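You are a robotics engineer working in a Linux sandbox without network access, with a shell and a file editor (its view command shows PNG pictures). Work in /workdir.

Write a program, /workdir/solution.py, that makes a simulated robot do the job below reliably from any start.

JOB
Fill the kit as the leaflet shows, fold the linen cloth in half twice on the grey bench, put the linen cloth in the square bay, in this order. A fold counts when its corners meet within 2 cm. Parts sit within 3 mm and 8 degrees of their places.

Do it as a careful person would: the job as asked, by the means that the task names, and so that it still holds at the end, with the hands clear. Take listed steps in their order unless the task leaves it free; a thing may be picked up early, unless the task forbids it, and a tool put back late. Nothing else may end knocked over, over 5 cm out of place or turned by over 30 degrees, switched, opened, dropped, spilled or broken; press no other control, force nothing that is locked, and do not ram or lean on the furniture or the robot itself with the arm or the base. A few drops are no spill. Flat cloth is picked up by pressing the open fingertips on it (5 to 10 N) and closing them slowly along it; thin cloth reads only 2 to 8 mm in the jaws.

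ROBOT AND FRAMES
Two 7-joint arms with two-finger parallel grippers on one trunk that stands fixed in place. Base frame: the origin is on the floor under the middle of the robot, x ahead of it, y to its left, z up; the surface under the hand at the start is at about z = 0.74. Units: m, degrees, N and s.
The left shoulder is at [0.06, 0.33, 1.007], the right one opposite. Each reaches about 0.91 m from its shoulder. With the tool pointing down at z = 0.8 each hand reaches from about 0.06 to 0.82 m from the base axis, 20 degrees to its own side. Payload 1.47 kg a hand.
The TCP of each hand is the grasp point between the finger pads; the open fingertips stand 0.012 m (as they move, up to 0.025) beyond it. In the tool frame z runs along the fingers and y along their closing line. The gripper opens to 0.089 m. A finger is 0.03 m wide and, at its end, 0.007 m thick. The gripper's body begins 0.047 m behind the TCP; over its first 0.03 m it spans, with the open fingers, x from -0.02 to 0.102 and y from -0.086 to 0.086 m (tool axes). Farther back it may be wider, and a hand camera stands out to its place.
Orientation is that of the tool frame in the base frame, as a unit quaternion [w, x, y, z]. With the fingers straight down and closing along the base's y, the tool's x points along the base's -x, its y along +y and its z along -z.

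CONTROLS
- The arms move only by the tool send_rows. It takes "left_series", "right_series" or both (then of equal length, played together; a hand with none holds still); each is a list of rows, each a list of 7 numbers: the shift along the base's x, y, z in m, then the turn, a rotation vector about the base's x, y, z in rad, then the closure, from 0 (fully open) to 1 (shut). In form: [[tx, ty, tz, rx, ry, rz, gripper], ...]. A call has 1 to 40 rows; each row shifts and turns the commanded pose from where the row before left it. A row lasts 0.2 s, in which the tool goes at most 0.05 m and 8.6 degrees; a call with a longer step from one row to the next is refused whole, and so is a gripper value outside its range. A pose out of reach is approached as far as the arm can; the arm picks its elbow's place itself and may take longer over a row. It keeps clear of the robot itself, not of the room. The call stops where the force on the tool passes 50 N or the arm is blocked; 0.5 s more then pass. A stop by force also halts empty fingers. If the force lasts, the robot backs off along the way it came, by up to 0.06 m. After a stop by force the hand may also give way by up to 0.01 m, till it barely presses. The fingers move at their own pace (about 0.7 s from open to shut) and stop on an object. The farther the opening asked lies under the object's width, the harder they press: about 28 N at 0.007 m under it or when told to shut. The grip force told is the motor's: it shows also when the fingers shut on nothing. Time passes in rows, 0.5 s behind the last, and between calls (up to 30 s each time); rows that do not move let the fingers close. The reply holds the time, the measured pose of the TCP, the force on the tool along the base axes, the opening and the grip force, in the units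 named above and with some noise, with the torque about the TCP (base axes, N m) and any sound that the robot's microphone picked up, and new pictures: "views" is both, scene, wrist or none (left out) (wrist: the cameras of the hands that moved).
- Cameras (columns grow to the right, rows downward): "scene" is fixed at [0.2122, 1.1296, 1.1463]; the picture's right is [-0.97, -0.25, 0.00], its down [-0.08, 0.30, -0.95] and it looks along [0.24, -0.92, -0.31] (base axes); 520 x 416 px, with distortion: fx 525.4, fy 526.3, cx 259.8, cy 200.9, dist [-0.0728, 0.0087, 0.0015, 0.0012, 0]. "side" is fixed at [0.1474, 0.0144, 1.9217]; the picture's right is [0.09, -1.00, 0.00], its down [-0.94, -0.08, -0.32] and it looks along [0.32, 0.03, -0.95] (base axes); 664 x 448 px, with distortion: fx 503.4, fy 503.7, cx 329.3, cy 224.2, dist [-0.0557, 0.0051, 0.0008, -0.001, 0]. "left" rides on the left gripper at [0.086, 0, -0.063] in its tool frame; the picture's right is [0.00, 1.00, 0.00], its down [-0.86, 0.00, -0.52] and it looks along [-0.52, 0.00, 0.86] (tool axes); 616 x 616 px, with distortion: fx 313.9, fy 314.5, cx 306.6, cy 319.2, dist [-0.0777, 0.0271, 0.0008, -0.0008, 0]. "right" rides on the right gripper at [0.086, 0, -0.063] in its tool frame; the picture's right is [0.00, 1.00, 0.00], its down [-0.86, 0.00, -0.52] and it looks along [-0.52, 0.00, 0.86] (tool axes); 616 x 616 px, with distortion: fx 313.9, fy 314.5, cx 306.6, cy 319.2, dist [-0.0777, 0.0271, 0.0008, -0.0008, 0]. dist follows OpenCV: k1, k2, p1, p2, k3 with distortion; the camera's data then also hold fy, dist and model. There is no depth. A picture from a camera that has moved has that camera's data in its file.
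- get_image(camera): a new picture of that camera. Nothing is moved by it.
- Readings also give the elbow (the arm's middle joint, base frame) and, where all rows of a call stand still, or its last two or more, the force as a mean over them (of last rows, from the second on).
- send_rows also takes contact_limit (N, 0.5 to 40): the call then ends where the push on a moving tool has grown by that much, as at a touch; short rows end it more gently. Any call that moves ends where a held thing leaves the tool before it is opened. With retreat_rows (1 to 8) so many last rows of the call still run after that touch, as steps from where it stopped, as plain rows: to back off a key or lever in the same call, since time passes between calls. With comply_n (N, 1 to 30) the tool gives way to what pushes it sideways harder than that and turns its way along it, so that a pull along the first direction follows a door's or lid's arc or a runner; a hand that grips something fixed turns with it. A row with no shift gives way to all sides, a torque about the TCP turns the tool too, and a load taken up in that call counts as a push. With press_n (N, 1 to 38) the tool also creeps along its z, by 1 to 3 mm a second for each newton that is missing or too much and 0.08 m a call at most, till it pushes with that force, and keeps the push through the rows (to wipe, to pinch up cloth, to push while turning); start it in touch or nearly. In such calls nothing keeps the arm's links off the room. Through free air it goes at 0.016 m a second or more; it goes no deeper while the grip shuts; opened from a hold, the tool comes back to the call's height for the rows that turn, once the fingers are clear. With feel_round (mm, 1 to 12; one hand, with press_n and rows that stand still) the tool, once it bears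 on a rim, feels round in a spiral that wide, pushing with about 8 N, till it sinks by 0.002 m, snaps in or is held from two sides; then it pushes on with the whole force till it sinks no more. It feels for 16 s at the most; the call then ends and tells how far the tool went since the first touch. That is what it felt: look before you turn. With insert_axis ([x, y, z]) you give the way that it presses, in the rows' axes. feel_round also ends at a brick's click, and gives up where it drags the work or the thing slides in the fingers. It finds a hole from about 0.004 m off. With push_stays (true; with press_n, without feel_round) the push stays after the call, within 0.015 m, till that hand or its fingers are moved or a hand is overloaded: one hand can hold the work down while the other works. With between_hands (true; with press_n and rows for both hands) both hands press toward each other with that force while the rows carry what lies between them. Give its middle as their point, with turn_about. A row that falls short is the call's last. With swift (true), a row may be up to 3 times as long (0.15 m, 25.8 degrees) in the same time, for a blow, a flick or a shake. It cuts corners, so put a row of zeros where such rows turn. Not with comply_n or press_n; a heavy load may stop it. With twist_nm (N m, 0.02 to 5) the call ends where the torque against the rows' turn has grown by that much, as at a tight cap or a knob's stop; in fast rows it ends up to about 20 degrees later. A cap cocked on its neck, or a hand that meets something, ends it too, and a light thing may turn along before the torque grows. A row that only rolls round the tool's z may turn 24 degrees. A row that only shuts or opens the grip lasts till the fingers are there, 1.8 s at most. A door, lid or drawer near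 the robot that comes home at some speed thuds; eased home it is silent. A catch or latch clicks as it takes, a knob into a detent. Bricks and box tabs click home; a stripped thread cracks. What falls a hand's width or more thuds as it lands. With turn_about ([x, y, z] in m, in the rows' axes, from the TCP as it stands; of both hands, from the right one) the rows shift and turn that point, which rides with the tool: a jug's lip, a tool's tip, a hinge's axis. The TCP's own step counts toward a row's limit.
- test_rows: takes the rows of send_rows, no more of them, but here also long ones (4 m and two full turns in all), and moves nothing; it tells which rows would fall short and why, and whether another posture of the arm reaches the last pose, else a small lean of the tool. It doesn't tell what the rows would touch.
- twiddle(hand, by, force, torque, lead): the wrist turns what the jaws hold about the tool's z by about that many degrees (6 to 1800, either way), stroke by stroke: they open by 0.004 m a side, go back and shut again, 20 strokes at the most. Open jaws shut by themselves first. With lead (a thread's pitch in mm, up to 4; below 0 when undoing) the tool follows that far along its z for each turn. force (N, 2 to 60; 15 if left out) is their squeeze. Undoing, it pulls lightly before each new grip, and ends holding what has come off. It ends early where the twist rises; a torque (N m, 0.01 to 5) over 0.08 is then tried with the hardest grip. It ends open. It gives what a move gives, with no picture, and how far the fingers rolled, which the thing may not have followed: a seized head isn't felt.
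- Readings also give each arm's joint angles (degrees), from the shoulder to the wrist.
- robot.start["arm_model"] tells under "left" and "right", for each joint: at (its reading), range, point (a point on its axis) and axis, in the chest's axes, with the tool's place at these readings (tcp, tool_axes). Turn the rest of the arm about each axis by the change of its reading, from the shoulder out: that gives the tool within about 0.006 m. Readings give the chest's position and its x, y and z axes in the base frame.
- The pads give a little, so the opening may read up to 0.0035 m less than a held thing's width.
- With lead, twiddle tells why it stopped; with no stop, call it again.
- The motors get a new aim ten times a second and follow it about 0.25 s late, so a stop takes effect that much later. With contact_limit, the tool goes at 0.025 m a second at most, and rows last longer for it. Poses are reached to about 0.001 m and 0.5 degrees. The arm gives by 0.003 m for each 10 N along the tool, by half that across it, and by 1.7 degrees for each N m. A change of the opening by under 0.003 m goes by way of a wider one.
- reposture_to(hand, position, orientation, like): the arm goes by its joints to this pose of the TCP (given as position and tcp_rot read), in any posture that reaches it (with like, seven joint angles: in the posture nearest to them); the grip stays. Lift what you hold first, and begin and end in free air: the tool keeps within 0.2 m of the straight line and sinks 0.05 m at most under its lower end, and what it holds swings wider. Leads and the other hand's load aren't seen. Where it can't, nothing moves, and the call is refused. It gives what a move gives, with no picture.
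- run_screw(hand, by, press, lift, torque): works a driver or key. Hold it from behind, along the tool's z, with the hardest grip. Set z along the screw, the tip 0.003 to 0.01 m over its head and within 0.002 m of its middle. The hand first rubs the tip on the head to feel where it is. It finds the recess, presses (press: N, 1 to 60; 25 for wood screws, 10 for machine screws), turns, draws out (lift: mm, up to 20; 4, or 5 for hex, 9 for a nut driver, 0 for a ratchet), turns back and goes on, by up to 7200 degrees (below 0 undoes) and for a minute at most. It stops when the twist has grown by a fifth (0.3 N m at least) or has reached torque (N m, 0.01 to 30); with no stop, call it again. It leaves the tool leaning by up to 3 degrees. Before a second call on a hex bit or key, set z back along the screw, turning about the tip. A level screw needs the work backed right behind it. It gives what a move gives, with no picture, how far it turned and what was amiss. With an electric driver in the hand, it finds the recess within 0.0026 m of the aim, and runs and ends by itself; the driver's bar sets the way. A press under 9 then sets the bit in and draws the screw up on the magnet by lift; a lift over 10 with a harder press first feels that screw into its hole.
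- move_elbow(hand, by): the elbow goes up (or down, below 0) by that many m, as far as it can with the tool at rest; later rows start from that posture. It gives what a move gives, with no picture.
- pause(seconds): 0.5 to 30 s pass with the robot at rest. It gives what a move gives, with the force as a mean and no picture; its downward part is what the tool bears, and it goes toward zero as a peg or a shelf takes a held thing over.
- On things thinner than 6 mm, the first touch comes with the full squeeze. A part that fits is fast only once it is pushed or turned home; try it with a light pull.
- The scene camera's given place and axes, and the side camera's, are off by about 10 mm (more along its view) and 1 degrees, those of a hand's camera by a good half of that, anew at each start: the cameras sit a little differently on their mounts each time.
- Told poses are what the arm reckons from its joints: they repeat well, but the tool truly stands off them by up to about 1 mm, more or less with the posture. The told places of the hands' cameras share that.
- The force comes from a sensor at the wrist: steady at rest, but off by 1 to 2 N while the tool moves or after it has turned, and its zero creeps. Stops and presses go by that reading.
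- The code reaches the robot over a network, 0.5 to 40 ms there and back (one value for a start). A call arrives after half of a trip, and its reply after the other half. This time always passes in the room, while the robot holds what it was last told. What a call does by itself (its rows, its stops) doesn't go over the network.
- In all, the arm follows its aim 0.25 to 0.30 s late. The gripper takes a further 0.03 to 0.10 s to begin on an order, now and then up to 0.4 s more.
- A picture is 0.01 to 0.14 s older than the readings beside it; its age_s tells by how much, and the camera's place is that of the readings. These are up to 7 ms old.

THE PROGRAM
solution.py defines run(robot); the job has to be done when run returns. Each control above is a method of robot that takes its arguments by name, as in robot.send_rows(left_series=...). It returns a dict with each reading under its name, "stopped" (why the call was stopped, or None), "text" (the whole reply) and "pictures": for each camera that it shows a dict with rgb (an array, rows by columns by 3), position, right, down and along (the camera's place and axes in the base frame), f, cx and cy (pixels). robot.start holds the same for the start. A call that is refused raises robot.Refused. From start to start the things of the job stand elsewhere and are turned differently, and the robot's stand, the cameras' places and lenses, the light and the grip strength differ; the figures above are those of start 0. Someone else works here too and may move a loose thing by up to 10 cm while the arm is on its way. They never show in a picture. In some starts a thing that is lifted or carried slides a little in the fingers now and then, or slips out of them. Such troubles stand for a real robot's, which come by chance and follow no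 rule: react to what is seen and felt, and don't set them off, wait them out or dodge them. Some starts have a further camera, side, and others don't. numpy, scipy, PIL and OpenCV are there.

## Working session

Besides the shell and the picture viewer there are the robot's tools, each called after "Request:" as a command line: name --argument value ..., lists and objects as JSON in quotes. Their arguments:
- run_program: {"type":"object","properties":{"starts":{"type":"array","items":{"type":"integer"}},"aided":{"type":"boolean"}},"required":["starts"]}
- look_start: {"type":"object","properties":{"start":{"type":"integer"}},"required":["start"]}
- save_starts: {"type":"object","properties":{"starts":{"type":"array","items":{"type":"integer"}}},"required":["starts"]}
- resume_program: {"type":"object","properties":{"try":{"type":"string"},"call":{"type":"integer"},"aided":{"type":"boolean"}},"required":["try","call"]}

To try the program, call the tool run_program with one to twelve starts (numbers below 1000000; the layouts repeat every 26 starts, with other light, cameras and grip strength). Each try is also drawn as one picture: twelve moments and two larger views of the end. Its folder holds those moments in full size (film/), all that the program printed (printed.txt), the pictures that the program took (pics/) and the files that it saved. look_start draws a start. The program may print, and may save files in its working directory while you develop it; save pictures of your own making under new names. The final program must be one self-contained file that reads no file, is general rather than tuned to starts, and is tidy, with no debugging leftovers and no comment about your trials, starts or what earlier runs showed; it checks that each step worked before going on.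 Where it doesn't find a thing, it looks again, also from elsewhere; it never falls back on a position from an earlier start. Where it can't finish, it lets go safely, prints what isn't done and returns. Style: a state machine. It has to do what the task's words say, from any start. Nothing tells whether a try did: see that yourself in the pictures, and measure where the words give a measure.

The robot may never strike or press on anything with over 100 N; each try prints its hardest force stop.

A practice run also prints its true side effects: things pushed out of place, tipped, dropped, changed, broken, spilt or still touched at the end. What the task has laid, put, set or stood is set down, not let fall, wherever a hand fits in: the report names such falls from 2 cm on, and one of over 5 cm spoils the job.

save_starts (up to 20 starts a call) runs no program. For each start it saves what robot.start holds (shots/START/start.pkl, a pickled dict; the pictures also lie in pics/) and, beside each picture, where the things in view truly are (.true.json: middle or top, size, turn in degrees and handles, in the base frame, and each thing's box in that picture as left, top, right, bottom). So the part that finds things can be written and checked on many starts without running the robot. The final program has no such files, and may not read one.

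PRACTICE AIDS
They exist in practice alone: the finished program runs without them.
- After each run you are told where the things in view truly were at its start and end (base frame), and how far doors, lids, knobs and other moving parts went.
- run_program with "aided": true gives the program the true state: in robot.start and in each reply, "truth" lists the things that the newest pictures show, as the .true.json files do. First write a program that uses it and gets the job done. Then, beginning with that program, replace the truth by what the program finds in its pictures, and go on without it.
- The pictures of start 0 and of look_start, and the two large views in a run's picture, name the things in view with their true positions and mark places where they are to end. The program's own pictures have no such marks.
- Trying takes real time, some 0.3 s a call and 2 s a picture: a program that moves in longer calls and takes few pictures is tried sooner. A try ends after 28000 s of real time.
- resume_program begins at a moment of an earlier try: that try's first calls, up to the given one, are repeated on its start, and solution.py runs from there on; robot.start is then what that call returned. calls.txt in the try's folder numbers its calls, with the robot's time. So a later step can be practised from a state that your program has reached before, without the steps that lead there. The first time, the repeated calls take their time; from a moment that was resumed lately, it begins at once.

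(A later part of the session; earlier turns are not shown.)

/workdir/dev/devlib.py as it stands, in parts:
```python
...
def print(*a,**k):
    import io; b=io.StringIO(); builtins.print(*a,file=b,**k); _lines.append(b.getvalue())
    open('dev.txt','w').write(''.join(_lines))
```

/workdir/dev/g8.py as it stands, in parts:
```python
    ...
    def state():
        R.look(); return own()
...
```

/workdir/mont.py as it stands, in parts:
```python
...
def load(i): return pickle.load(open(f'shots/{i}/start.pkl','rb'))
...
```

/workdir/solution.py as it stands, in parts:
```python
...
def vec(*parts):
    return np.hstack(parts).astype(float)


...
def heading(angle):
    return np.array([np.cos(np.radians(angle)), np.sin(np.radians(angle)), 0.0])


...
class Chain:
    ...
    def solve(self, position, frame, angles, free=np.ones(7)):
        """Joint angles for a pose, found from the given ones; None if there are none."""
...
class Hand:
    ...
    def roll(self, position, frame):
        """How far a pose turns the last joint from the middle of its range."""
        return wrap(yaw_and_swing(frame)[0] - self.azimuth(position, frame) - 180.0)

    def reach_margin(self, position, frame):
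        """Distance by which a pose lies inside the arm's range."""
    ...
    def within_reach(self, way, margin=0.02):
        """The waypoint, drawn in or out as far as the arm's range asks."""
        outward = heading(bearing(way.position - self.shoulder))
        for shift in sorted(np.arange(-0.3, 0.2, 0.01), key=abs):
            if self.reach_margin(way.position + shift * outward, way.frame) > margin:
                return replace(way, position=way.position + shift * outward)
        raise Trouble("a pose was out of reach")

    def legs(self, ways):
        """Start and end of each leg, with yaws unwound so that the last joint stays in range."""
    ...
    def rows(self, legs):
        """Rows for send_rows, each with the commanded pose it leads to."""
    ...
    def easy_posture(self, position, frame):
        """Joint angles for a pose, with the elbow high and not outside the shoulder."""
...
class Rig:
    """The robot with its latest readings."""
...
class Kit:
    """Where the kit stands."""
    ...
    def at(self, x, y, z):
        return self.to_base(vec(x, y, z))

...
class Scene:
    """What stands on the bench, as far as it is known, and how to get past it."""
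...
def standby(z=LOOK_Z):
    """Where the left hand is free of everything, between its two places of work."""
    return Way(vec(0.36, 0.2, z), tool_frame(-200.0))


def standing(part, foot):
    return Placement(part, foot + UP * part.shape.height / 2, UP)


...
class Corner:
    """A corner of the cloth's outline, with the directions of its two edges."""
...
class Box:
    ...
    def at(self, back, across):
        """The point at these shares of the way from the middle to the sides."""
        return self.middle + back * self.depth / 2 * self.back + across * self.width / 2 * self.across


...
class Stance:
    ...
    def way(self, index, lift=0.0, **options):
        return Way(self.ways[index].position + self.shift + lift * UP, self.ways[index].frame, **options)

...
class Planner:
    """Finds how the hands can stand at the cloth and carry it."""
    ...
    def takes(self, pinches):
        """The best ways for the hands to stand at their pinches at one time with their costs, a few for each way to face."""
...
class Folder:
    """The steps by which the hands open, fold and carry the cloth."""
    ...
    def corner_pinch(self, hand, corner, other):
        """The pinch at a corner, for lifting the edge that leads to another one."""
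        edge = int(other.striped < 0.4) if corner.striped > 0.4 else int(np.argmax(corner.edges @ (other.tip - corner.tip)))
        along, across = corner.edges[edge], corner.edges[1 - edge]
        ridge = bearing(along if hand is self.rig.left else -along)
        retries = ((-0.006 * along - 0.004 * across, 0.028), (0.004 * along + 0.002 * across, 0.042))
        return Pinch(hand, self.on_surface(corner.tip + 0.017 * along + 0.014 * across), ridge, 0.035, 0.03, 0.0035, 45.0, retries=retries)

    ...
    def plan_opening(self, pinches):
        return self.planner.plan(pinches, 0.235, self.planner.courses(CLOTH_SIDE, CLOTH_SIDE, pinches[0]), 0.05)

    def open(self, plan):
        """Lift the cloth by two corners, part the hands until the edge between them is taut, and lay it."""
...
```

```bash
cd /workdir; cat src/h_cloth.py
```

```text
# --------------------------------------------------------------------------
# Seeing the cloth
# --------------------------------------------------------------------------

CLOTH_SIDE = 0.27
CELL = 0.001
MAP_ORIGIN = np.array([BENCH_FRONT + 0.002, BENCH_END + 0.01])
MAP_GRID = level_grid(np.arange(MAP_ORIGIN[0], 0.42, CELL), np.arange(MAP_ORIGIN[1], BAY_Y[1] + 0.006, CELL), 0.0)
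TAN_HUE = (0.19, -0.335)
BLUE_HUE = (-0.34, 0.30)


@dataclass
class Corner:
    """A corner of the cloth's outline, with the directions of its two edges."""
    tip: np.ndarray
    edges: np.ndarray  # the bluer one first
    blue: np.ndarray  # for each edge, how much of it is lined by a stripe
    score: float

    @property
    def inward(self):
        return unit(self.edges.sum(0))

    @property
    def striped(self):
        """How surely a stripe lines just one edge, as it does at two of the cloth's own corners."""
        return float(ramp(self.blue[0], 0.35, 0.7) * ramp(self.blue[1], 0.6, 0.4))


def edge_merit(one, other):
    """How likely two corners of the outline are the ends of one edge; a corner without a stripe is often just a fold."""
    striped = [corner.striped * corner.score ** 0.6 for corner in (one, other)]
    plain = [0.55 * (1.0 - corner.striped) * corner.score ** 3 for corner in (one, other)]
    return np.dot(vec(striped[0], plain[0]), vec(striped[1] + 0.5 * plain[1], plain[1] + 0.5 * striped[1]))


@dataclass
class Box:
    """The smallest rectangle around the cloth's outline."""
    middle: np.ndarray
    back: np.ndarray  # toward the edge that trailed when the cloth was laid
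    depth: float
    width: float

    @property
    def across(self):
        return np.cross(self.back, UP)

    def at(self, back, across):
        """The point at these shares of the way from the middle to the sides."""
        return self.middle + back * self.depth / 2 * self.back + across * self.width / 2 * self.across


def disc(radius):
    return cv2.getStructuringElement(cv2.MORPH_ELLIPSE, (2 * radius + 1,) * 2)


def bench_hue(hues):
    """The least tan of the frequent hues."""
    if len(hues) < 100:
        raise Trouble("the bench does not show")
    tries = hues[::len(hues) // 50]
    counts = np.sum(norm(hues - tries[:, None]) < 0.08, 1)
    frequent = tries[counts > 0.3 * counts.max()]
    best = frequent[np.argmin(frequent @ TAN_HUE)]
    return np.median(hues[norm(hues - best) < 0.15], 0)


class ClothMap:
    """The bay and the bench right of it from above: where it shows, where there is cloth, and where its stripes."""

    def __init__(self, kit, shown, cloth, blue):
        self.kit, self.shown, self.cloth, self.blue = kit, shown, cloth, blue
        mask = cv2.morphologyEx(np.uint8(cloth > 0.5), cv2.MORPH_OPEN, disc(1))
        contours = cv2.findContours(mask, cv2.RETR_EXTERNAL, cv2.CHAIN_APPROX_NONE)[0]
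        contour = max(contours, key=cv2.contourArea, default=np.zeros((1, 1, 2), np.int32))
        self.mask = cv2.drawContours(np.zeros_like(mask), [contour], 0, 1, -1)
        self.area = self.mask.sum() * CELL ** 2
        if self.area < 0.004:
            raise Trouble("the cloth does not show")
        self.outline = self.to_base(contour[:, 0])
        self.middle = self.to_base(np.argwhere(self.mask).mean(0)[::-1])

    @classmethod
    def of_bench(cls, view, kit):
        ground = kit.to_base(MAP_GRID)
        beside_kit = kit.surface(ground, 0.003) <= BOARD_Z
        ground[..., 2] = kit.surface(ground) + 0.001
        shown = beside_kit & (view.sample(view.clear, ground) > 0.99)
        hue = view.sample(view.tones, ground)[..., 1:]
        hue = hue - bench_hue(hue[shown & (ground[..., 2] < BOARD_Z)][::20])
        redder_than_tan = hue @ unit((-TAN_HUE[1], TAN_HUE[0]))
        tan = ramp(hue @ unit(TAN_HUE) / norm(TAN_HUE), 0.25, 0.75)
        tan *= ramp(redder_than_tan, np.where(kit.surface(ground, 0.012) > BENCH_Z, 0.16, 0.5), 0.08)
        blue = ramp(hue @ unit(BLUE_HUE) / norm(BLUE_HUE), 0.2, 0.6)
        return cls(kit, shown, cv2.morphologyEx(np.maximum(tan, blue), cv2.MORPH_CLOSE, disc(2)) * shown, blue * shown)

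    @classmethod
    def of_bay(cls, view, empty, kit):
        """The cloth is of the wood's colour, so it is taken to span the blue that the empty bay does not have."""
        ground, (x, y, _) = kit.to_base(MAP_GRID + (FLOOR_Z + 0.005) * UP), np.moveaxis(MAP_GRID, -1, 0)
        shown = (view.sample(view.clear, ground) > 0.99) & (abs(x) < KIT_X[1]) & (y > BOARD_Y[0])
        bluer = blur((view.sample(view.tones, ground) - empty.sample(empty.tones, ground)) @ np.float32([0.0, -1.0, 1.0]), 1.5)
        blue = cv2.morphologyEx(np.uint8(shown & (bluer > 0.6)), cv2.MORPH_OPEN, disc(2))
        if not blue.any():
            raise Trouble("the cloth does not show in the bay")
        return cls(kit, shown, cv2.fillConvexPoly(np.zeros_like(blue), cv2.convexHull(cv2.findNonZero(blue)), 1), blue)

    @classmethod
    def agreed(cls, maps):
        """What several maps have in common."""
        looks = np.sum([each.shown for each in maps], 0)
        cloth = np.min([np.where(each.shown, each.cloth, looks > 0) for each in maps], 0)
        return cls(maps[0].kit, looks > 0, cloth, np.sum([each.blue for each in maps], 0) / np.maximum(looks, 1))

    def to_base(self, pixels):
        places = MAP_ORIGIN + CELL * np.asarray(pixels, float)[..., ::-1]
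        return self.kit.to_base(np.concatenate([places, np.full_like(places[..., :1], BENCH_Z)], -1))

    def at(self, image, points):
        return sample(np.float32(image), ((self.kit.from_base(points)[..., :2] - MAP_ORIGIN) / CELL)[..., ::-1])

    def box(self, toward):
        (x, y), size, angle = cv2.minAreaRect(np.float32(self.outline[:, :2]))
        quarters = round(wrap(bearing(toward) - angle) / 90.0)
        return Box(vec(x, y, BENCH_Z), heading(angle + 90.0 * quarters), size[quarters % 2], size[1 - quarters % 2])

    def right_of(self, y):
        """The part that lies right of a line along the kit's x."""
        return ClothMap(self.kit, self.shown, self.mask * (MAP_GRID[..., 1] < y), self.blue)

    def gap(self, point):
        return norm((self.outline - point)[:, :2]).min()

    def lies_flat(self, box, depth, width, slack, share):
        """Whether the cloth fills this share of its box, and that is of this size, or larger by slack at the most."""
        spare = vec(box.depth - depth, box.width - width)
        return self.area > share * box.depth * box.width and spare.min() > -0.015 and spare.max() < slack

    def tips(self, box):
        """The outline's outermost places toward the box's corners, in order round the cloth from its trailing edge on."""
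        reach = np.array([(1, -1), (1, 1), (-1, 1), (-1, -1)]) @ np.array([box.back, box.across]) @ self.outline.T
        weights = np.exp((reach - reach.max(1, keepdims=True)) / 0.002)
        return weights @ self.outline / weights.sum(1, keepdims=True)

    def quadrangle(self, box):
        """Where the lines through the four sides meet, in order round the cloth."""
        lines = []
        for quarter in range(4):
            outward, along = (turn(UP, 90.0 * quarter) @ side for side in (box.back, box.across))
            depth, width = (box.width, box.depth) if quarter % 2 else (box.depth, box.width)
            u, v = ((self.outline - box.middle) @ np.array([along, outward]).T).T
            side = (abs(u) < 0.36 * width) & (v > depth / 2 - 0.04)
            offset, slope = least_squares(lambda line: 1000.0 * (line[0] + line[1] * u[side] - v[side]),
                                          (depth / 2, 0.0), loss="soft_l1").x
            lines.append(vec((outward - slope * along)[:2], offset))
        pairs = np.stack([lines, np.roll(lines, 1, 0)], 1)
        return box.middle + np.linalg.solve(pairs[..., :2], pairs[..., 2:])[..., 0] @ np.eye(3)[:2]

    def has_moved(self, later, around):
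        """Whether a later map shows the outline elsewhere near a place."""
        near = self.outline[(norm(self.outline - around) < 0.1) & (later.at(later.shown, self.outline) > 0.99)]
        return len(near) > 50 and np.percentile([later.gap(point) for point in near[::5]], 35) > 0.007

    def hems(self):
        """Straight sides of the outline that run along or across the stripes, each as its two corners."""
        hull = cv2.approxPolyDP(cv2.convexHull(np.float32(self.outline[:, :2])), 0.007, True)[:, 0]
        sides = bearing(hull - np.roll(hull, 1, 0))
        hull = hull[abs(wrap(np.roll(sides, -1) - sides)) > 18.0]
        hull = np.column_stack([hull, np.full(len(hull), BENCH_Z)])
        for before, start, end, after in zip(*(np.roll(hull, -shift, 0) for shift in range(4))):
            length, along = norm(end - start), unit(end - start)
            inward = np.cross(UP, along) * np.sign(np.cross(UP, along) @ (self.middle - start))
            if not 0.215 < length < CLOTH_SIDE + 0.025:
                continue
            line = np.linspace(start + 0.02 * along, end - 0.02 * along, 100)
            slopes = np.gradient(self.at(self.blue, line[:, None] + np.arange(0.0, 0.09, 0.002)[:, None] * inward))
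            grain = np.cos(np.angle(np.sum((slopes[1] + 1j * slopes[0]) ** 2)))
            score = ramp(abs(grain), 0.7, 0.9) * (0.85 + 0.15 * grain) * ramp(length, 0.2, 0.255)
            score *= ramp(max(self.gap(point) for point in line[::8]), 0.025, 0.012)
            yield [Corner(tip, np.array([way, inward]), np.zeros(2),
                          np.sqrt(score) * np.interp(angle_between(way, neighbour - tip), (45, 70, 115, 150), (0.3, 1, 1, 0.4)))
                   for tip, way, neighbour in ((start, along, before), (end, -along, after))]

    @cached_property
    def corners(self):
        """The corners of the outline that are about right-angled, the most clear-cut first."""
        path = ndimage.gaussian_filter1d(self.outline, 1.0, 0, mode="wrap")
        lengths = np.cumsum(norm(path - np.roll(path, 1, 0)))
        reach, found = np.arange(0.004, 0.0221, 0.001), []
        for here in np.arange(0.0, lengths[-1], 0.0015):
            arms = np.stack([np.interp(here + np.outer((-1, 1), reach), lengths, axis, period=lengths[-1])
                             for axis in path.T], -1)
            middles, edges = arms.mean(1), unit(np.einsum("ijk,j->ik", arms, reach - reach.mean()))
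            angle = angle_between(*edges)
            if not 45.0 < angle < 120.0:
                continue
            along = np.linalg.solve(np.column_stack([edges[0, :2], -edges[1, :2]]), (middles[1] - middles[0])[:2])
            tip = middles[0] + along[0] * edges[0]
            inward = unit(edges.sum(0))
            if self.at(self.mask, tip + 0.012 * inward) < 0.5 or self.at(self.shown, tip + 0.01 * circle(8)).min() < 0.5:
                continue
            crooked = np.sqrt(np.mean(norm(np.cross(arms - middles[:, None], edges[:, None])) ** 2))
            flaws = vec((angle - 85.0) / 30.0, crooked / 0.001, norm(self.outline - tip).min() / 0.004)
            sideways = unit(inward - (edges @ inward)[:, None] * edges)
            blue = self.at(self.blue, tip + edges[:, None] * (reach + 0.004)[:, None] + 0.0035 * sideways[:, None]).mean(1)
            order = np.argsort(-blue)
            found.append(Corner(tip, edges[order], blue[order], float(np.exp(-0.5 * flaws @ flaws))))
        corners = []
        for corner in sorted(found, key=lambda corner: -corner.score):
            if all(norm(corner.tip - other.tip) > 0.015 for other in corners):
                corners.append(corner)
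        return corners


class Cloth:
    """The cloth as several views show it."""

    def __init__(self, views, kit):
        self.views, self.maps = views, [ClothMap.of_bench(view, kit) for view in views]
        self.map = ClothMap.agreed(self.maps)

    @cached_property
    def corners(self):
        """Corners that the views agree on, each at its height over the bench, the most clear-cut first."""
        heights, found = np.arange(0.0, 0.04, 0.001), []
        sightings = [(corner, view, corner.tip + np.outer(heights / (view.place[2] - BENCH_Z), view.place - corner.tip))
                     for view, each in zip(self.views, self.maps) for corner in each.corners]
        for corner, _, ray in sightings:
            support = np.array([other.score * np.exp(-0.5 * (norm(other_ray - ray) / 0.004) ** 2)
                                * (other.inward @ corner.inward > 0.7) for other, _, other_ray in sightings])
            level = np.argmax(support.sum(0) - heights)
            weights = support[:, level] / support[:, level].sum()
            tip, blue = (weights @ np.array(values) for values in zip(*((s[2][level], s[0].blue) for s in sightings)))
            score = support[:, level].sum() / len(self.views) * np.exp(-heights[level] / 0.04)
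            found.append((score + 0.1 * corner.score, Corner(tip, corner.edges, blue, score)))
        corners = []
        for _, corner in sorted(found, key=lambda entry: -entry[0]):
            if all(norm((corner.tip - other.tip)[:2]) > 0.02 for other in corners):
                corners.append(corner)
        return corners
```

```bash
cd /workdir; sed -n '300,345p' runs/122_start98/calls.txt | cut -c1-170; echo; tail -30 runs/122_start98/calls.txt | cut -c1-170; echo; grep -n "get_image" runs/122_start94/calls.txt | sed -n '40,200p' | cut -d' ' -f1,2 | tr '\n' ';'; ls runs/121_start89/pics | wc -l; ls runs/121_start80/pics | wc -l; ls runs | tail -5; du -sh shots; ls shots | head -40 | tr '\n' ' '
```

```text
300 551.8 s reposture_to
301 553.4 s send_rows
302 555.5 s reposture_to
303 558.7 s send_rows
304 561.1 s send_rows
305 561.9 s send_rows
306 563.7 s send_rows
307 566.0 s reposture_to
308 568.2 s send_rows
309 569.4 s send_rows
310 571.4 s reposture_to
311 572.4 s pause
312 572.5 s get_image
313 574.7 s reposture_to
314 575.7 s pause
315 575.8 s get_image
316 578.0 s reposture_to
317 579.0 s pause
318 579.1 s get_image
319 587.5 s send_rows
320 590.0 s reposture_to
321 590.8 s send_rows
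322 593.0 s reposture_to
323 596.2 s send_rows
324 598.6 s send_rows
325 599.4 s send_rows
326 600.5 s send_rows
327 602.7 s reposture_to
328 605.7 s send_rows
329 606.9 s send_rows
330 608.9 s reposture_to
331 609.9 s pause
332 609.9 s get_image
333 612.2 s reposture_to
334 613.2 s pause
335 613.3 s get_image
336 615.5 s reposture_to
337 616.5 s pause
338 616.6 s get_image
339 625.5 s send_rows
340 628.0 s reposture_to
341 629.6 s send_rows
342 631.7 s reposture_to
343 635.1 s send_rows
344 637.5 s send_rows
345 638.2 s send_rows

681 1252.0 s send_rows
682 1254.2 s reposture_to
683 1257.4 s send_rows
684 1259.8 s send_rows
685 1260.6 s send_rows
686 1261.7 s send_rows
687 1263.9 s reposture_to
688 1266.2 s send_rows
689 1267.4 s send_rows
690 1269.4 s reposture_to
691 1270.5 s pause
692 1270.5 s get_image
693 1272.7 s reposture_to
694 1273.8 s pause
695 1273.8 s get_image
696 1276.0 s reposture_to
697 1277.1 s pause
698 1277.1 s get_image
699 1285.1 s send_rows
700 1287.6 s reposture_to
701 1288.3 s send_rows
702 1290.5 s reposture_to
703 1293.7 s send_rows
704 1295.3 s send_rows
705 1296.1 s send_rows
706 1297.9 s send_rows
707 1300.1 s reposture_to
708 1302.2 s send_rows
709 1303.8 s send_rows
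710 1304.6 s send_rows

191:191 325.3;198:198 337.2;204:204 346.1;207:207 350.8;214:214 364.1;222:222 376.4;225:225 381.2;232:232 393.2;238:238 402.0;241:241 407.2;244:244 412.7;247:247 417.7;252:252 427.5;256:256 431.7;259:259 435.1;262:262 438.4;270:270 456.3;293:293 546.1;296:296 549.4;299:299 552.6;307:307 570.8;323:323 627.7;326:326 631.0;329:329 634.2;334:334 641.7;347:347 679.1;350:350 682.4;353:353 685.6;361:361 702.4;376:376 757.7;379:379 761.0;382:382 764.3;387:387 770.7;400:400 808.5;403:403 811.8;406:406 815.0;420:420 841.7;423:423 845.0;426:426 848.3;440:440 874.8;443:443 878.1;446:446 881.4;460:460 909.9;463:463 913.1;466:466 916.4;480:480 943.0;483:483 946.3;486:486 949.6;500:500 974.9;503:503 978.1;506:506 981.4;520:520 1008.4;523:523 1011.7;526:526 1015.0;534:534 1031.2;550:550 1097.7;553:553 1101.0;556:556 1104.2;564:564 1121.6;580:580 1182.3;583:583 1185.6;586:586 1188.9;594:594 1200.6;612:612 1255.1;615:615 1258.4;618:618 1261.7;622:622 1266.7;630:630 1294.5;633:633 1297.8;636:636 1301.0;641:641 1309.8;656:656 1330.8;659:659 1334.1;662:662 1337.4;666:666 1342.1;701:701 1401.1;717:717 1449.0;720:720 1452.3;723:723 1455.6;728:728 1461.4;741:741 1503.3;744:744 1506.6;747:747 1509.9;755:755 1526.3;770:770 1575.0;773:773 1578.2;776:776 1581.5;784:784 1600.2;800:800 1659.5;803:803 1662.8;806:806 1666.1;814:814 1682.2;830:830 1738.1;833:833 1741.3;836:836 1744.6;844:844 1760.5;0
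0
122_start95
122_start96
122_start97
122_start98
122_start99
173M	shots
0 1 10 11 12 13 14 15 16 17 18 19 2 20 21 22 23 24 25 26 27 28 29 3 30 31 4 5 6 7 8 9 ls: cannot access 'runs/121_start89/pics': No such file or directory
ls: cannot access 'runs/121_start80/pics': No such file or directory
```

View /workdir/runs/122_start98/film.png

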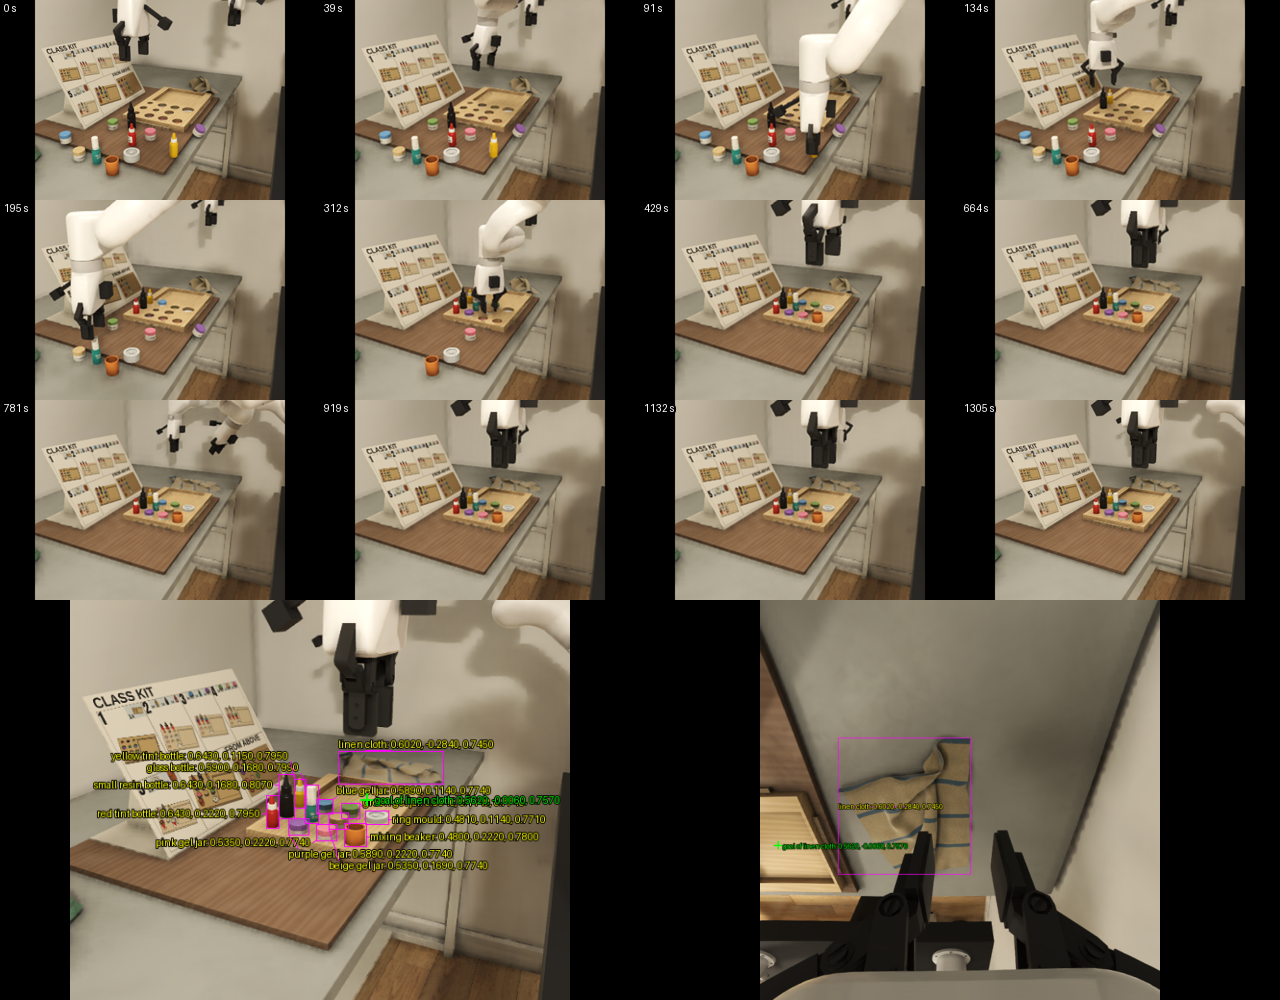

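View /workdir/runs/122_start94/film.png

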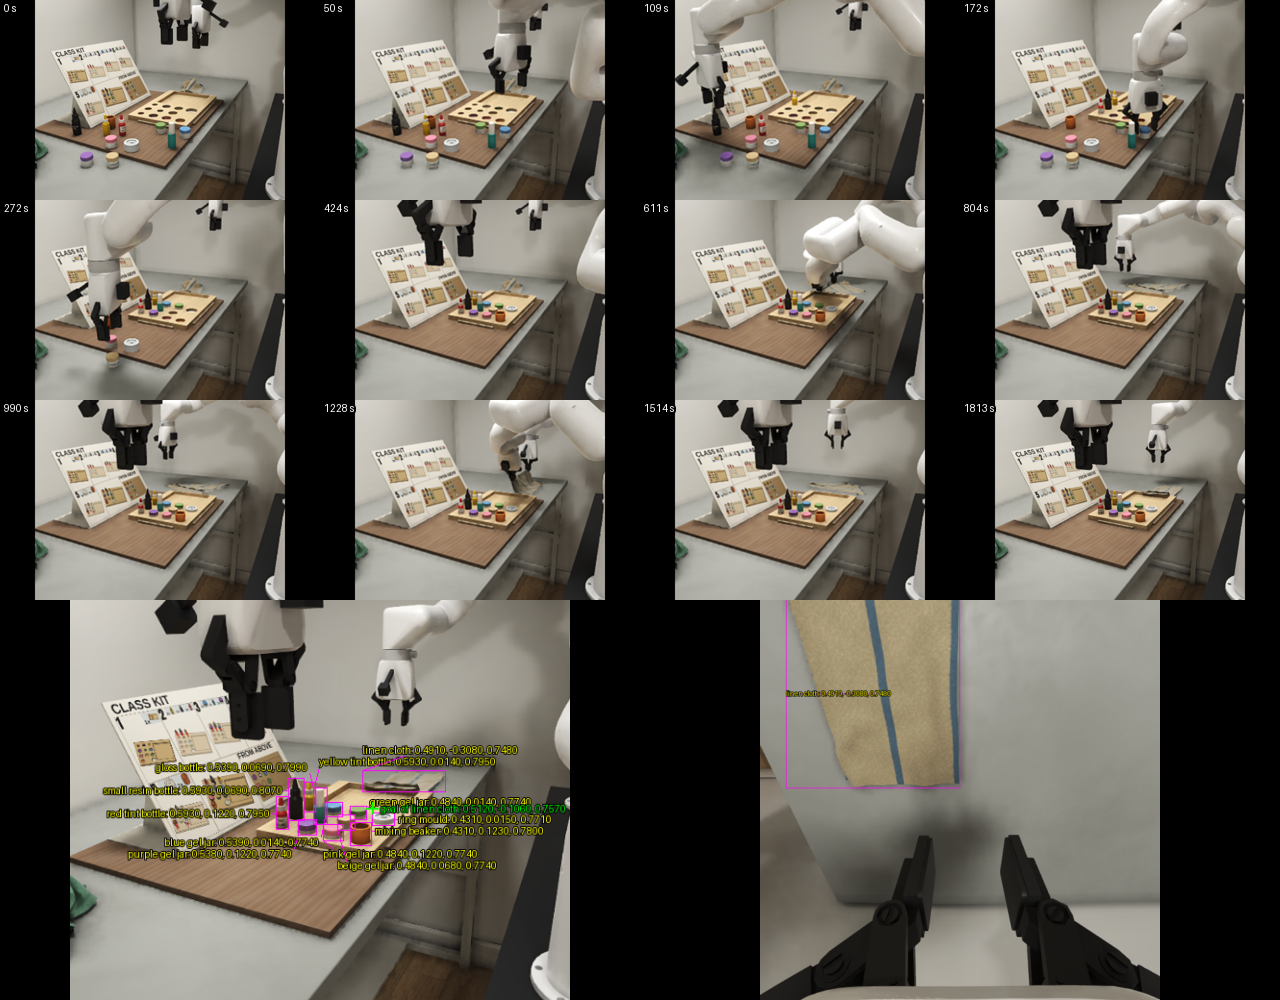

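View /workdir/runs/122_start99/film.png

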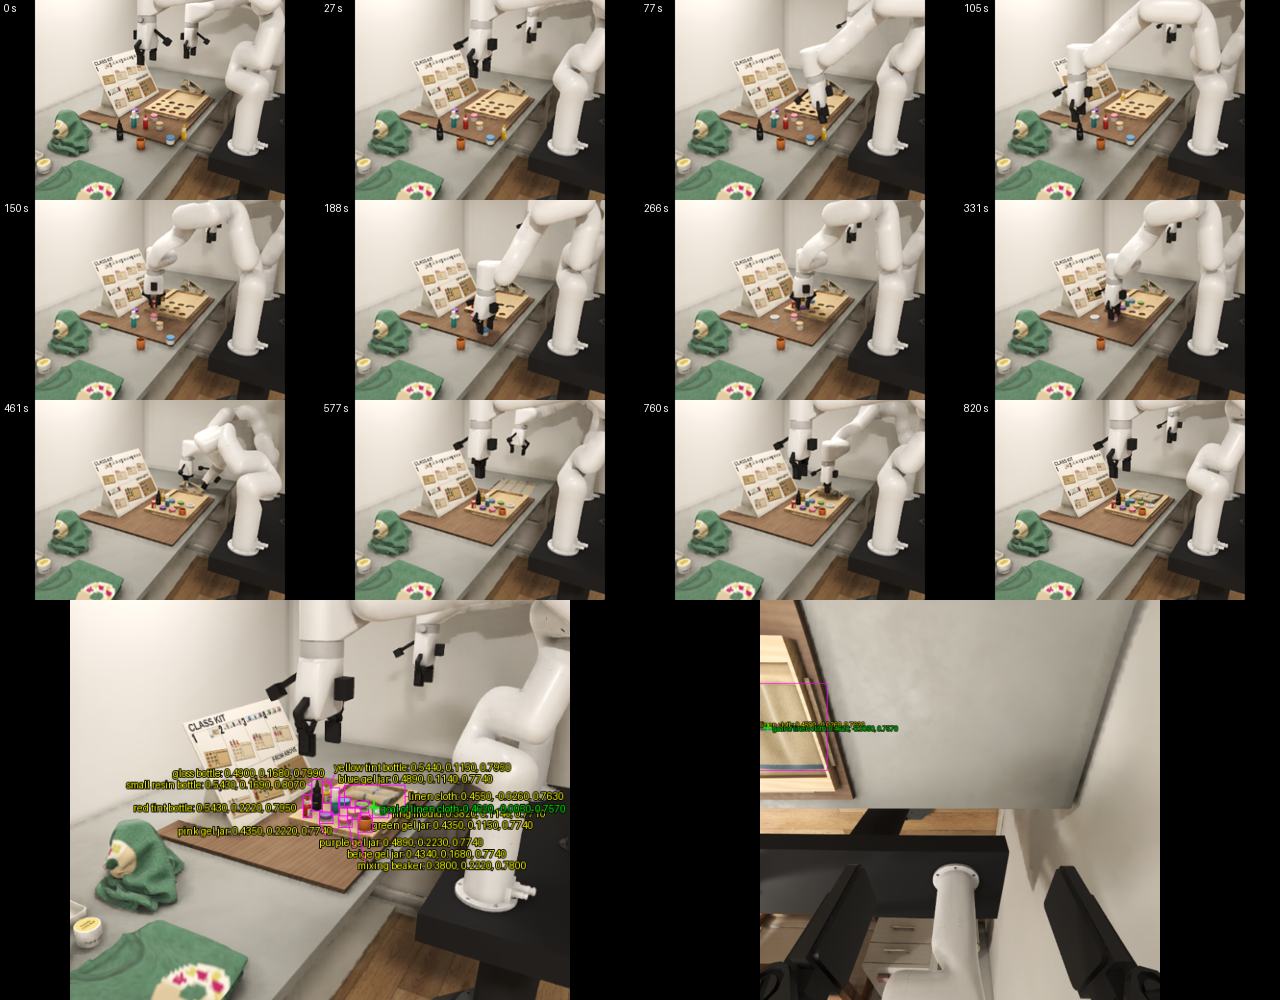

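View /workdir/runs/122_start95/film.png

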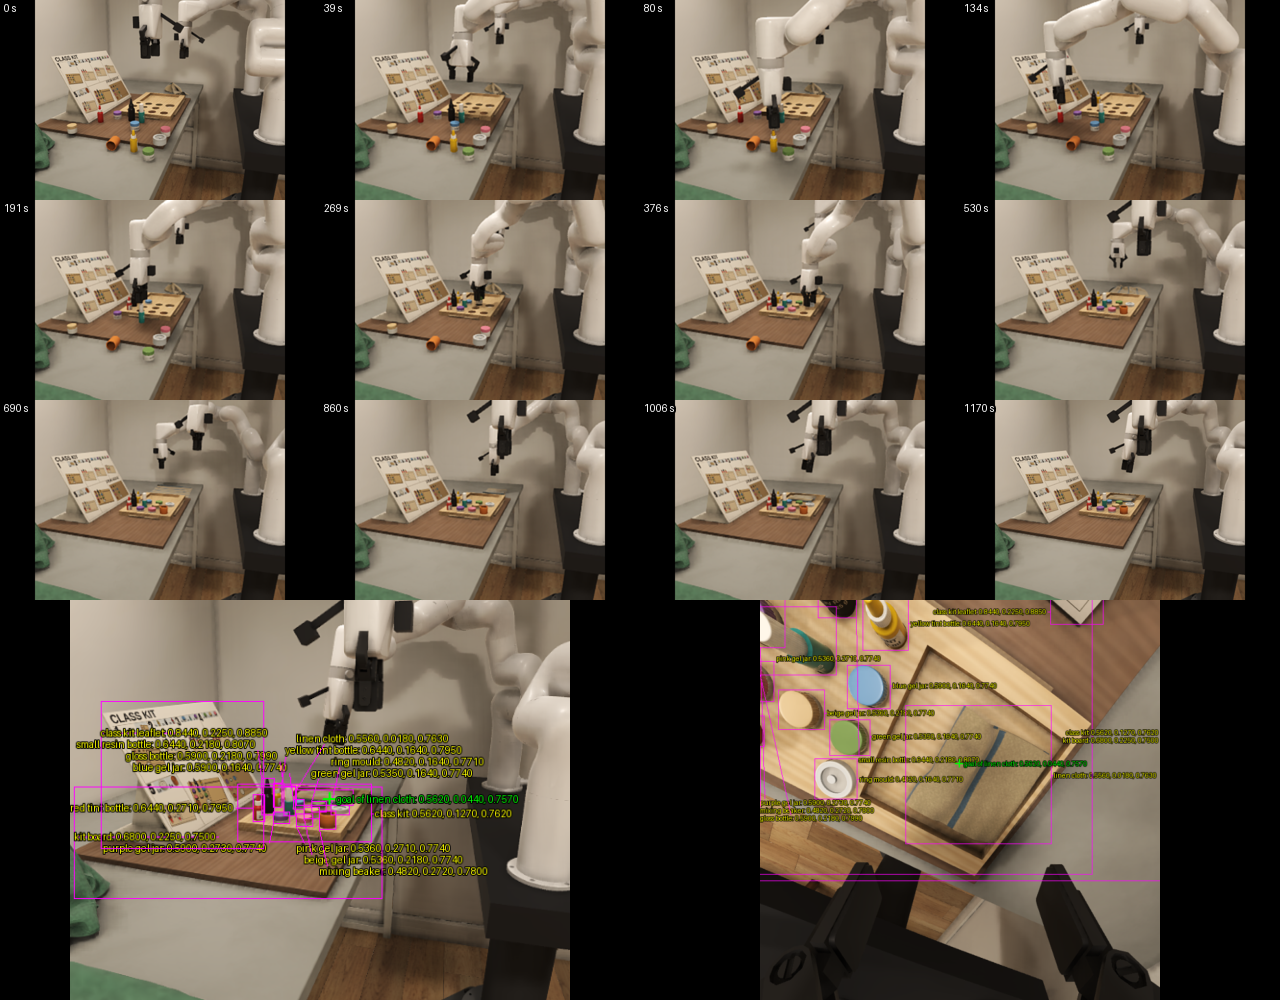

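```bash
cd /workdir; cat > /tmp/r98.py <<'E'
import sys, pickle, numpy as np, importlib.util
spec=importlib.util.spec_from_file_location('S','/workdir/solution.py'); S=importlib.util.module_from_spec(spec); sys.modules['S']=S; spec.loader.exec_module(S)
R=type('R',(),{})(); R.start=pickle.load(open('shots/20/start.pkl','rb'))
rig=S.Rig(R); kit=S.Kit(np.array([0.562,0.077]),0.0); sc=S.Scene(rig,kit)
for p in S.LEAFLET: sc.placements[p]=S.standing(p,kit.at(*p.pocket,S.SEAT_Z))
F=S.Folder.__new__(S.Folder); F.rig=rig; F.kit=kit; F.planner=S.Planner(sc)
L=rig.left; print(L.chain.limits)
def C(x,y,a,b): return S.Corner(S.vec(x,y,0.74),np.array([S.heading(a),S.heading(b)]),np.zeros(2),1.0)
for a,b in ((C(0.49,-0.373,0,105),C(0.757,-0.373,180,90)),(C(0.431,-0.239,-66,20),C(0.49,-0.373,105,0)),(C(0.677,-0.157,-70,200),C(0.757,-0.373,180,90))):
    pl=F.plan_opening([F.corner_pinch(L,a,b),F.corner_pinch(rig.right,b,a)])
    if pl.course is None: print('none'); continue
    st=pl.takes[0]; high=L.within_reach(st.way(0,S.FREE_Z-st.ways[0].position[2]),0.008)
    print('att',st.attitude,'roll',round(L.roll(high.position,high.frame)),'high',high.position.round(3),'margin',round(L.reach_margin(high.position,high.frame),3))
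    sb=S.standby(); ang=L.easy_posture(sb.position,sb.frame); rig.state['left_joint angles']=ang; L.position,L.frame=sb.position,sb.frame
    for row,p,f in L.rows(L.legs([high,st.way(0,S.HOVER),st.way(0)])):
        n=L.chain.solve(p,f,ang); print('  ',p.round(3),round(L.reach_margin(p,f),3),None if n is None else n.round())
        ang=ang if n is None else n
E
timeout 60 python3 /tmp/r98.py; awk '$1>=150 && $1<=300 {printf "%s %s %s; ", $1,$2,substr($4,1,4)}' runs/122_start91/calls.txt
```

```text
[[-175. -116. -175.   -3. -175.  -95. -175.]
 [ 175.  118.  175.  181.  175.  178.  175.]]
att [180 -30  42] roll 34 high [ 0.499 -0.357  0.92 ] margin 0.028
   [0.369 0.163 1.051] 0.224 [ -2. -30.  24. 129.  13.  76.  -4.]
   [0.378 0.126 1.041] 0.225 [ -1. -28.  28. 129.  14.  71.  -1.]
   [0.388 0.089 1.032] 0.228 [ -1. -25.  32. 129.  14.  65.   3.]
   [0.397 0.052 1.023] 0.233 [ -1. -21.  36. 127.  13.  59.   7.]
   [0.406 0.014 1.013] 0.234 [ -1. -16.  42. 126.  10.  53.  12.]
   [ 0.415 -0.023  1.004] 0.223 [ -3. -10.  47. 123.   4.  47.  18.]
   [ 0.425 -0.06   0.995] 0.21 [ -5.  -2.  53. 120.  -6.  43.  28.]
   [ 0.434 -0.097  0.985] 0.194 [ -3.   8.  56. 116. -22.  41.  40.]
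   [ 0.443 -0.134  0.976] 0.176 [  4.  16.  53. 110. -36.  41.  51.]
   [ 0.452 -0.171  0.967] 0.156 [ 12.  24.  49. 104. -46.  42.  57.]
   [ 0.462 -0.208  0.957] 0.134 [ 19.  30.  45.  97. -53.  43.  62.]
   [ 0.471 -0.245  0.948] 0.11 [ 26.  36.  41.  89. -59.  43.  65.]
   [ 0.48  -0.282  0.939] 0.084 [ 32.  43.  38.  81. -64.  44.  67.]
   [ 0.489 -0.32   0.929] 0.057 [ 38.  50.  36.  70. -67.  45.  67.]
   [ 0.499 -0.357  0.92 ] 0.028 [ 44.  58.  34.  57. -69.  46.  65.]
   [ 0.499 -0.357  0.884] 0.03 [ 45.  61.  32.  58. -72.  44.  68.]
   [ 0.499 -0.357  0.849] 0.031 [ 45.  63.  30.  58. -74.  41.  71.]
   [ 0.499 -0.357  0.809] 0.028 [ 46.  67.  28.  56. -76.  39.  74.]
   [ 0.499 -0.357  0.769] 0.024 [ 47.  72.  26.  54. -78.  36.  76.]
att [180  15  42] roll 7 high [ 0.448 -0.245  0.92 ] margin 0.165
   [0.367 0.163 1.048] 0.22 [ -1. -31.  23. 130.  14.  76.  -7.]
   [0.375 0.126 1.037] 0.215 [  1. -29.  25. 131.  16.  70.  -6.]
   [0.382 0.089 1.025] 0.212 [  2. -26.  28. 132.  18.  63.  -6.]
   [0.389 0.052 1.013] 0.211 [  3. -23.  32. 132.  19.  55.  -5.]
   [0.396 0.014 1.002] 0.213 [  4. -18.  35. 132.  19.  47.  -4.]
   [ 0.404 -0.023  0.99 ] 0.217 [  4. -13.  39. 131.  17.  39.  -3.]
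   [ 0.411 -0.06   0.978] 0.225 [  3.  -7.  44. 129.  11.  31.   1.]
   [ 0.418 -0.097  0.967] 0.235 [  2.   1.  48. 127.  -1.  24.  10.]
   [ 0.426 -0.134  0.955] 0.226 [  6.  10.  46. 123. -20.  19.  23.]
   [ 0.433 -0.171  0.943] 0.209 [ 15.  17.  39. 118. -36.  16.  35.]
   [ 0.44  -0.208  0.932] 0.188 [ 24.  24.  30. 111. -48.  13.  44.]
   [ 0.448 -0.245  0.92 ] 0.165 [ 33.  30.  22. 104. -58.  11.  51.]
   [ 0.448 -0.245  0.884] 0.167 [ 38.  33.  16. 103. -65.   7.  59.]
   [ 0.448 -0.245  0.849] 0.167 [ 43.  37.   8. 101. -73.   3.  69.]
   [ 0.448 -0.245  0.809] 0.163 [ 51.  42.  -1.  97. -84.  -2.  84.]
   [ 0.448 -0.245  0.769] 0.156 [  54.   48.   -6.   89. -106.   -4.  108.]
att [180  15  30] roll -18 high [ 0.67  -0.178  0.92 ] margin 0.025
   [0.384 0.171 1.049] 0.233 [ -2. -27.  22. 128.  12.  76.  -7.]
   [0.408 0.142 1.038] 0.233 [ -2. -22.  25. 126.  12.  71.  -7.]
   [0.432 0.113 1.028] 0.223 [ -1. -16.  27. 123.  12.  66.  -7.]
   [0.455 0.084 1.017] 0.21 [ -1. -10.  29. 120.  10.  61.  -7.]
   [0.479 0.055 1.006] 0.196 [ -0.  -4.  31. 117.   8.  56.  -6.]
   [0.503 0.025 0.995] 0.18 [  0.   3.  33. 113.   4.  52.  -5.]
   [ 0.527 -0.004  0.985] 0.162 [  2.  10.  34. 108.  -0.  48.  -4.]
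   [ 0.551 -0.033  0.974] 0.143 [  5.  17.  34. 103.  -5.  45.  -3.]
   [ 0.575 -0.062  0.963] 0.122 [ 8. 24. 33. 97. -9. 43. -3.]
   [ 0.598 -0.091  0.952] 0.1 [ 11.  31.  32.  90. -13.  41.  -3.]
   [ 0.622 -0.12   0.942] 0.076 [ 14.  38.  31.  82. -16.  40.  -5.]
   [ 0.646 -0.149  0.931] 0.051 [ 18.  46.  30.  72. -18.  40.  -7.]
   [ 0.67  -0.178  0.92 ] 0.025 [ 22.  55.  29.  60. -19.  42. -10.]
   [ 0.67  -0.178  0.885] 0.029 [ 22.  57.  28.  62. -20.  37.  -9.]
   [ 0.67  -0.178  0.849] 0.031 [ 22.  59.  27.  63. -21.  34.  -9.]
   [ 0.67  -0.178  0.809] 0.031 [ 23.  63.  26.  63. -22.  30.  -9.]
   [ 0.67  -0.178  0.769] 0.029 [ 24.  67.  25.  61. -22.  27.  -9.]
150 258.1 paus; 151 258.1 get_; 152 259.5 send; 153 262.9 send; 154 264.9 send; 155 266.2 send; 156 269.7 send; 157 270.7 paus; 158 270.7 get_; 159 272.5 send; 160 274.3 send; 161 276.1 send; 162 278.1 send; 163 280.2 send; 164 281.3 paus; 165 281.3 get_; 166 285.9 send; 167 286.9 paus; 168 286.9 get_; 169 288.1 send; 170 291.5 send; 171 293.7 send; 172 295.1 send; 173 299.9 send; 174 301.3 send; 175 305.4 send; 176 306.5 paus; 177 306.5 get_; 178 310.5 send; 179 311.5 paus; 180 311.5 get_; 181 315.5 send; 182 316.6 paus; 183 316.6 get_; 184 320.7 send; 185 321.7 paus; 186 321.7 get_; 187 325.7 send; 188 326.7 paus; 189 326.8 get_; 190 331.7 send; 191 332.7 paus; 192 332.7 get_; 193 334.1 send; 194 337.5 send; 195 339.4 send; 196 340.8 send; 197 345.1 send; 198 346.1 paus; 199 346.1 get_; 200 347.7 send; 201 349.3 send; 202 351.1 send; 203 356.2 send; 204 357.6 send; 205 359.8 send; 206 360.8 paus; 207 360.8 get_; 208 363.9 send; 209 364.9 paus; 210 365.0 get_; 211 366.4 send; 212 369.8 send; 213 371.9 send; 214 373.3 send; 215 376.1 send; 216 377.1 paus; 217 377.1 get_; 218 378.8 send; 219 380.4 send;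 220 382.2 send; 221 384.0 send; 222 386.2 send; 223 387.2 paus; 224 387.2 get_; 225 391.5 send; 226 392.6 paus; 227 392.6 get_; 228 394.0 send; 229 397.4 send; 230 399.1 send; 231 400.4 send; 232 404.2 send; 233 405.6 send; 234 409.0 send; 235 410.0 paus; 236 410.0 get_; 237 414.4 send; 238 415.5 paus; 239 415.5 get_; 240 419.3 send; 241 420.3 paus; 242 420.3 get_; 243 427.9 send; 244 429.0 paus; 245 429.0 get_; 246 433.0 send; 247 434.0 paus; 248 434.0 get_; 249 438.7 send; 250 439.8 paus; 251 439.8 get_; 252 441.2 send; 253 444.6 send; 254 446.7 send; 255 448.1 send; 256 450.1 send; 257 451.1 paus; 258 451.2 get_; 259 452.8 send; 260 455.4 send; 261 457.0 send; 262 459.1 send; 263 460.2 paus; 264 460.2 get_; 265 463.6 send; 266 464.6 paus; 267 464.6 get_; 268 469.0 send; 269 470.0 paus; 270 470.0 get_; 271 474.0 send; 272 475.1 paus; 273 475.1 get_; 274 480.4 send; 275 481.8 send; 276 485.2 repo; 277 488.6 send; 278 489.6 paus; 279 489.6 get_; 280 493.6 send; 281 494.6 paus; 282 494.6 get_; 283 498.7 send; 284 499.4 send; 285 502.1 repo; 286 503.1 paus; 287 503.1 get_; 288 503.9 send; 289 506.1 repo; 290 507.1 paus; 291 507.1 get_; 292 509.3 repo; 293 510.3 paus; 294 510.3 get_; 295 513.4 repo; 296 514.4 paus; 297 514.4 get_; 298 516.2 repo; 299 517.2 paus; 300 517.2 get_; 
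```

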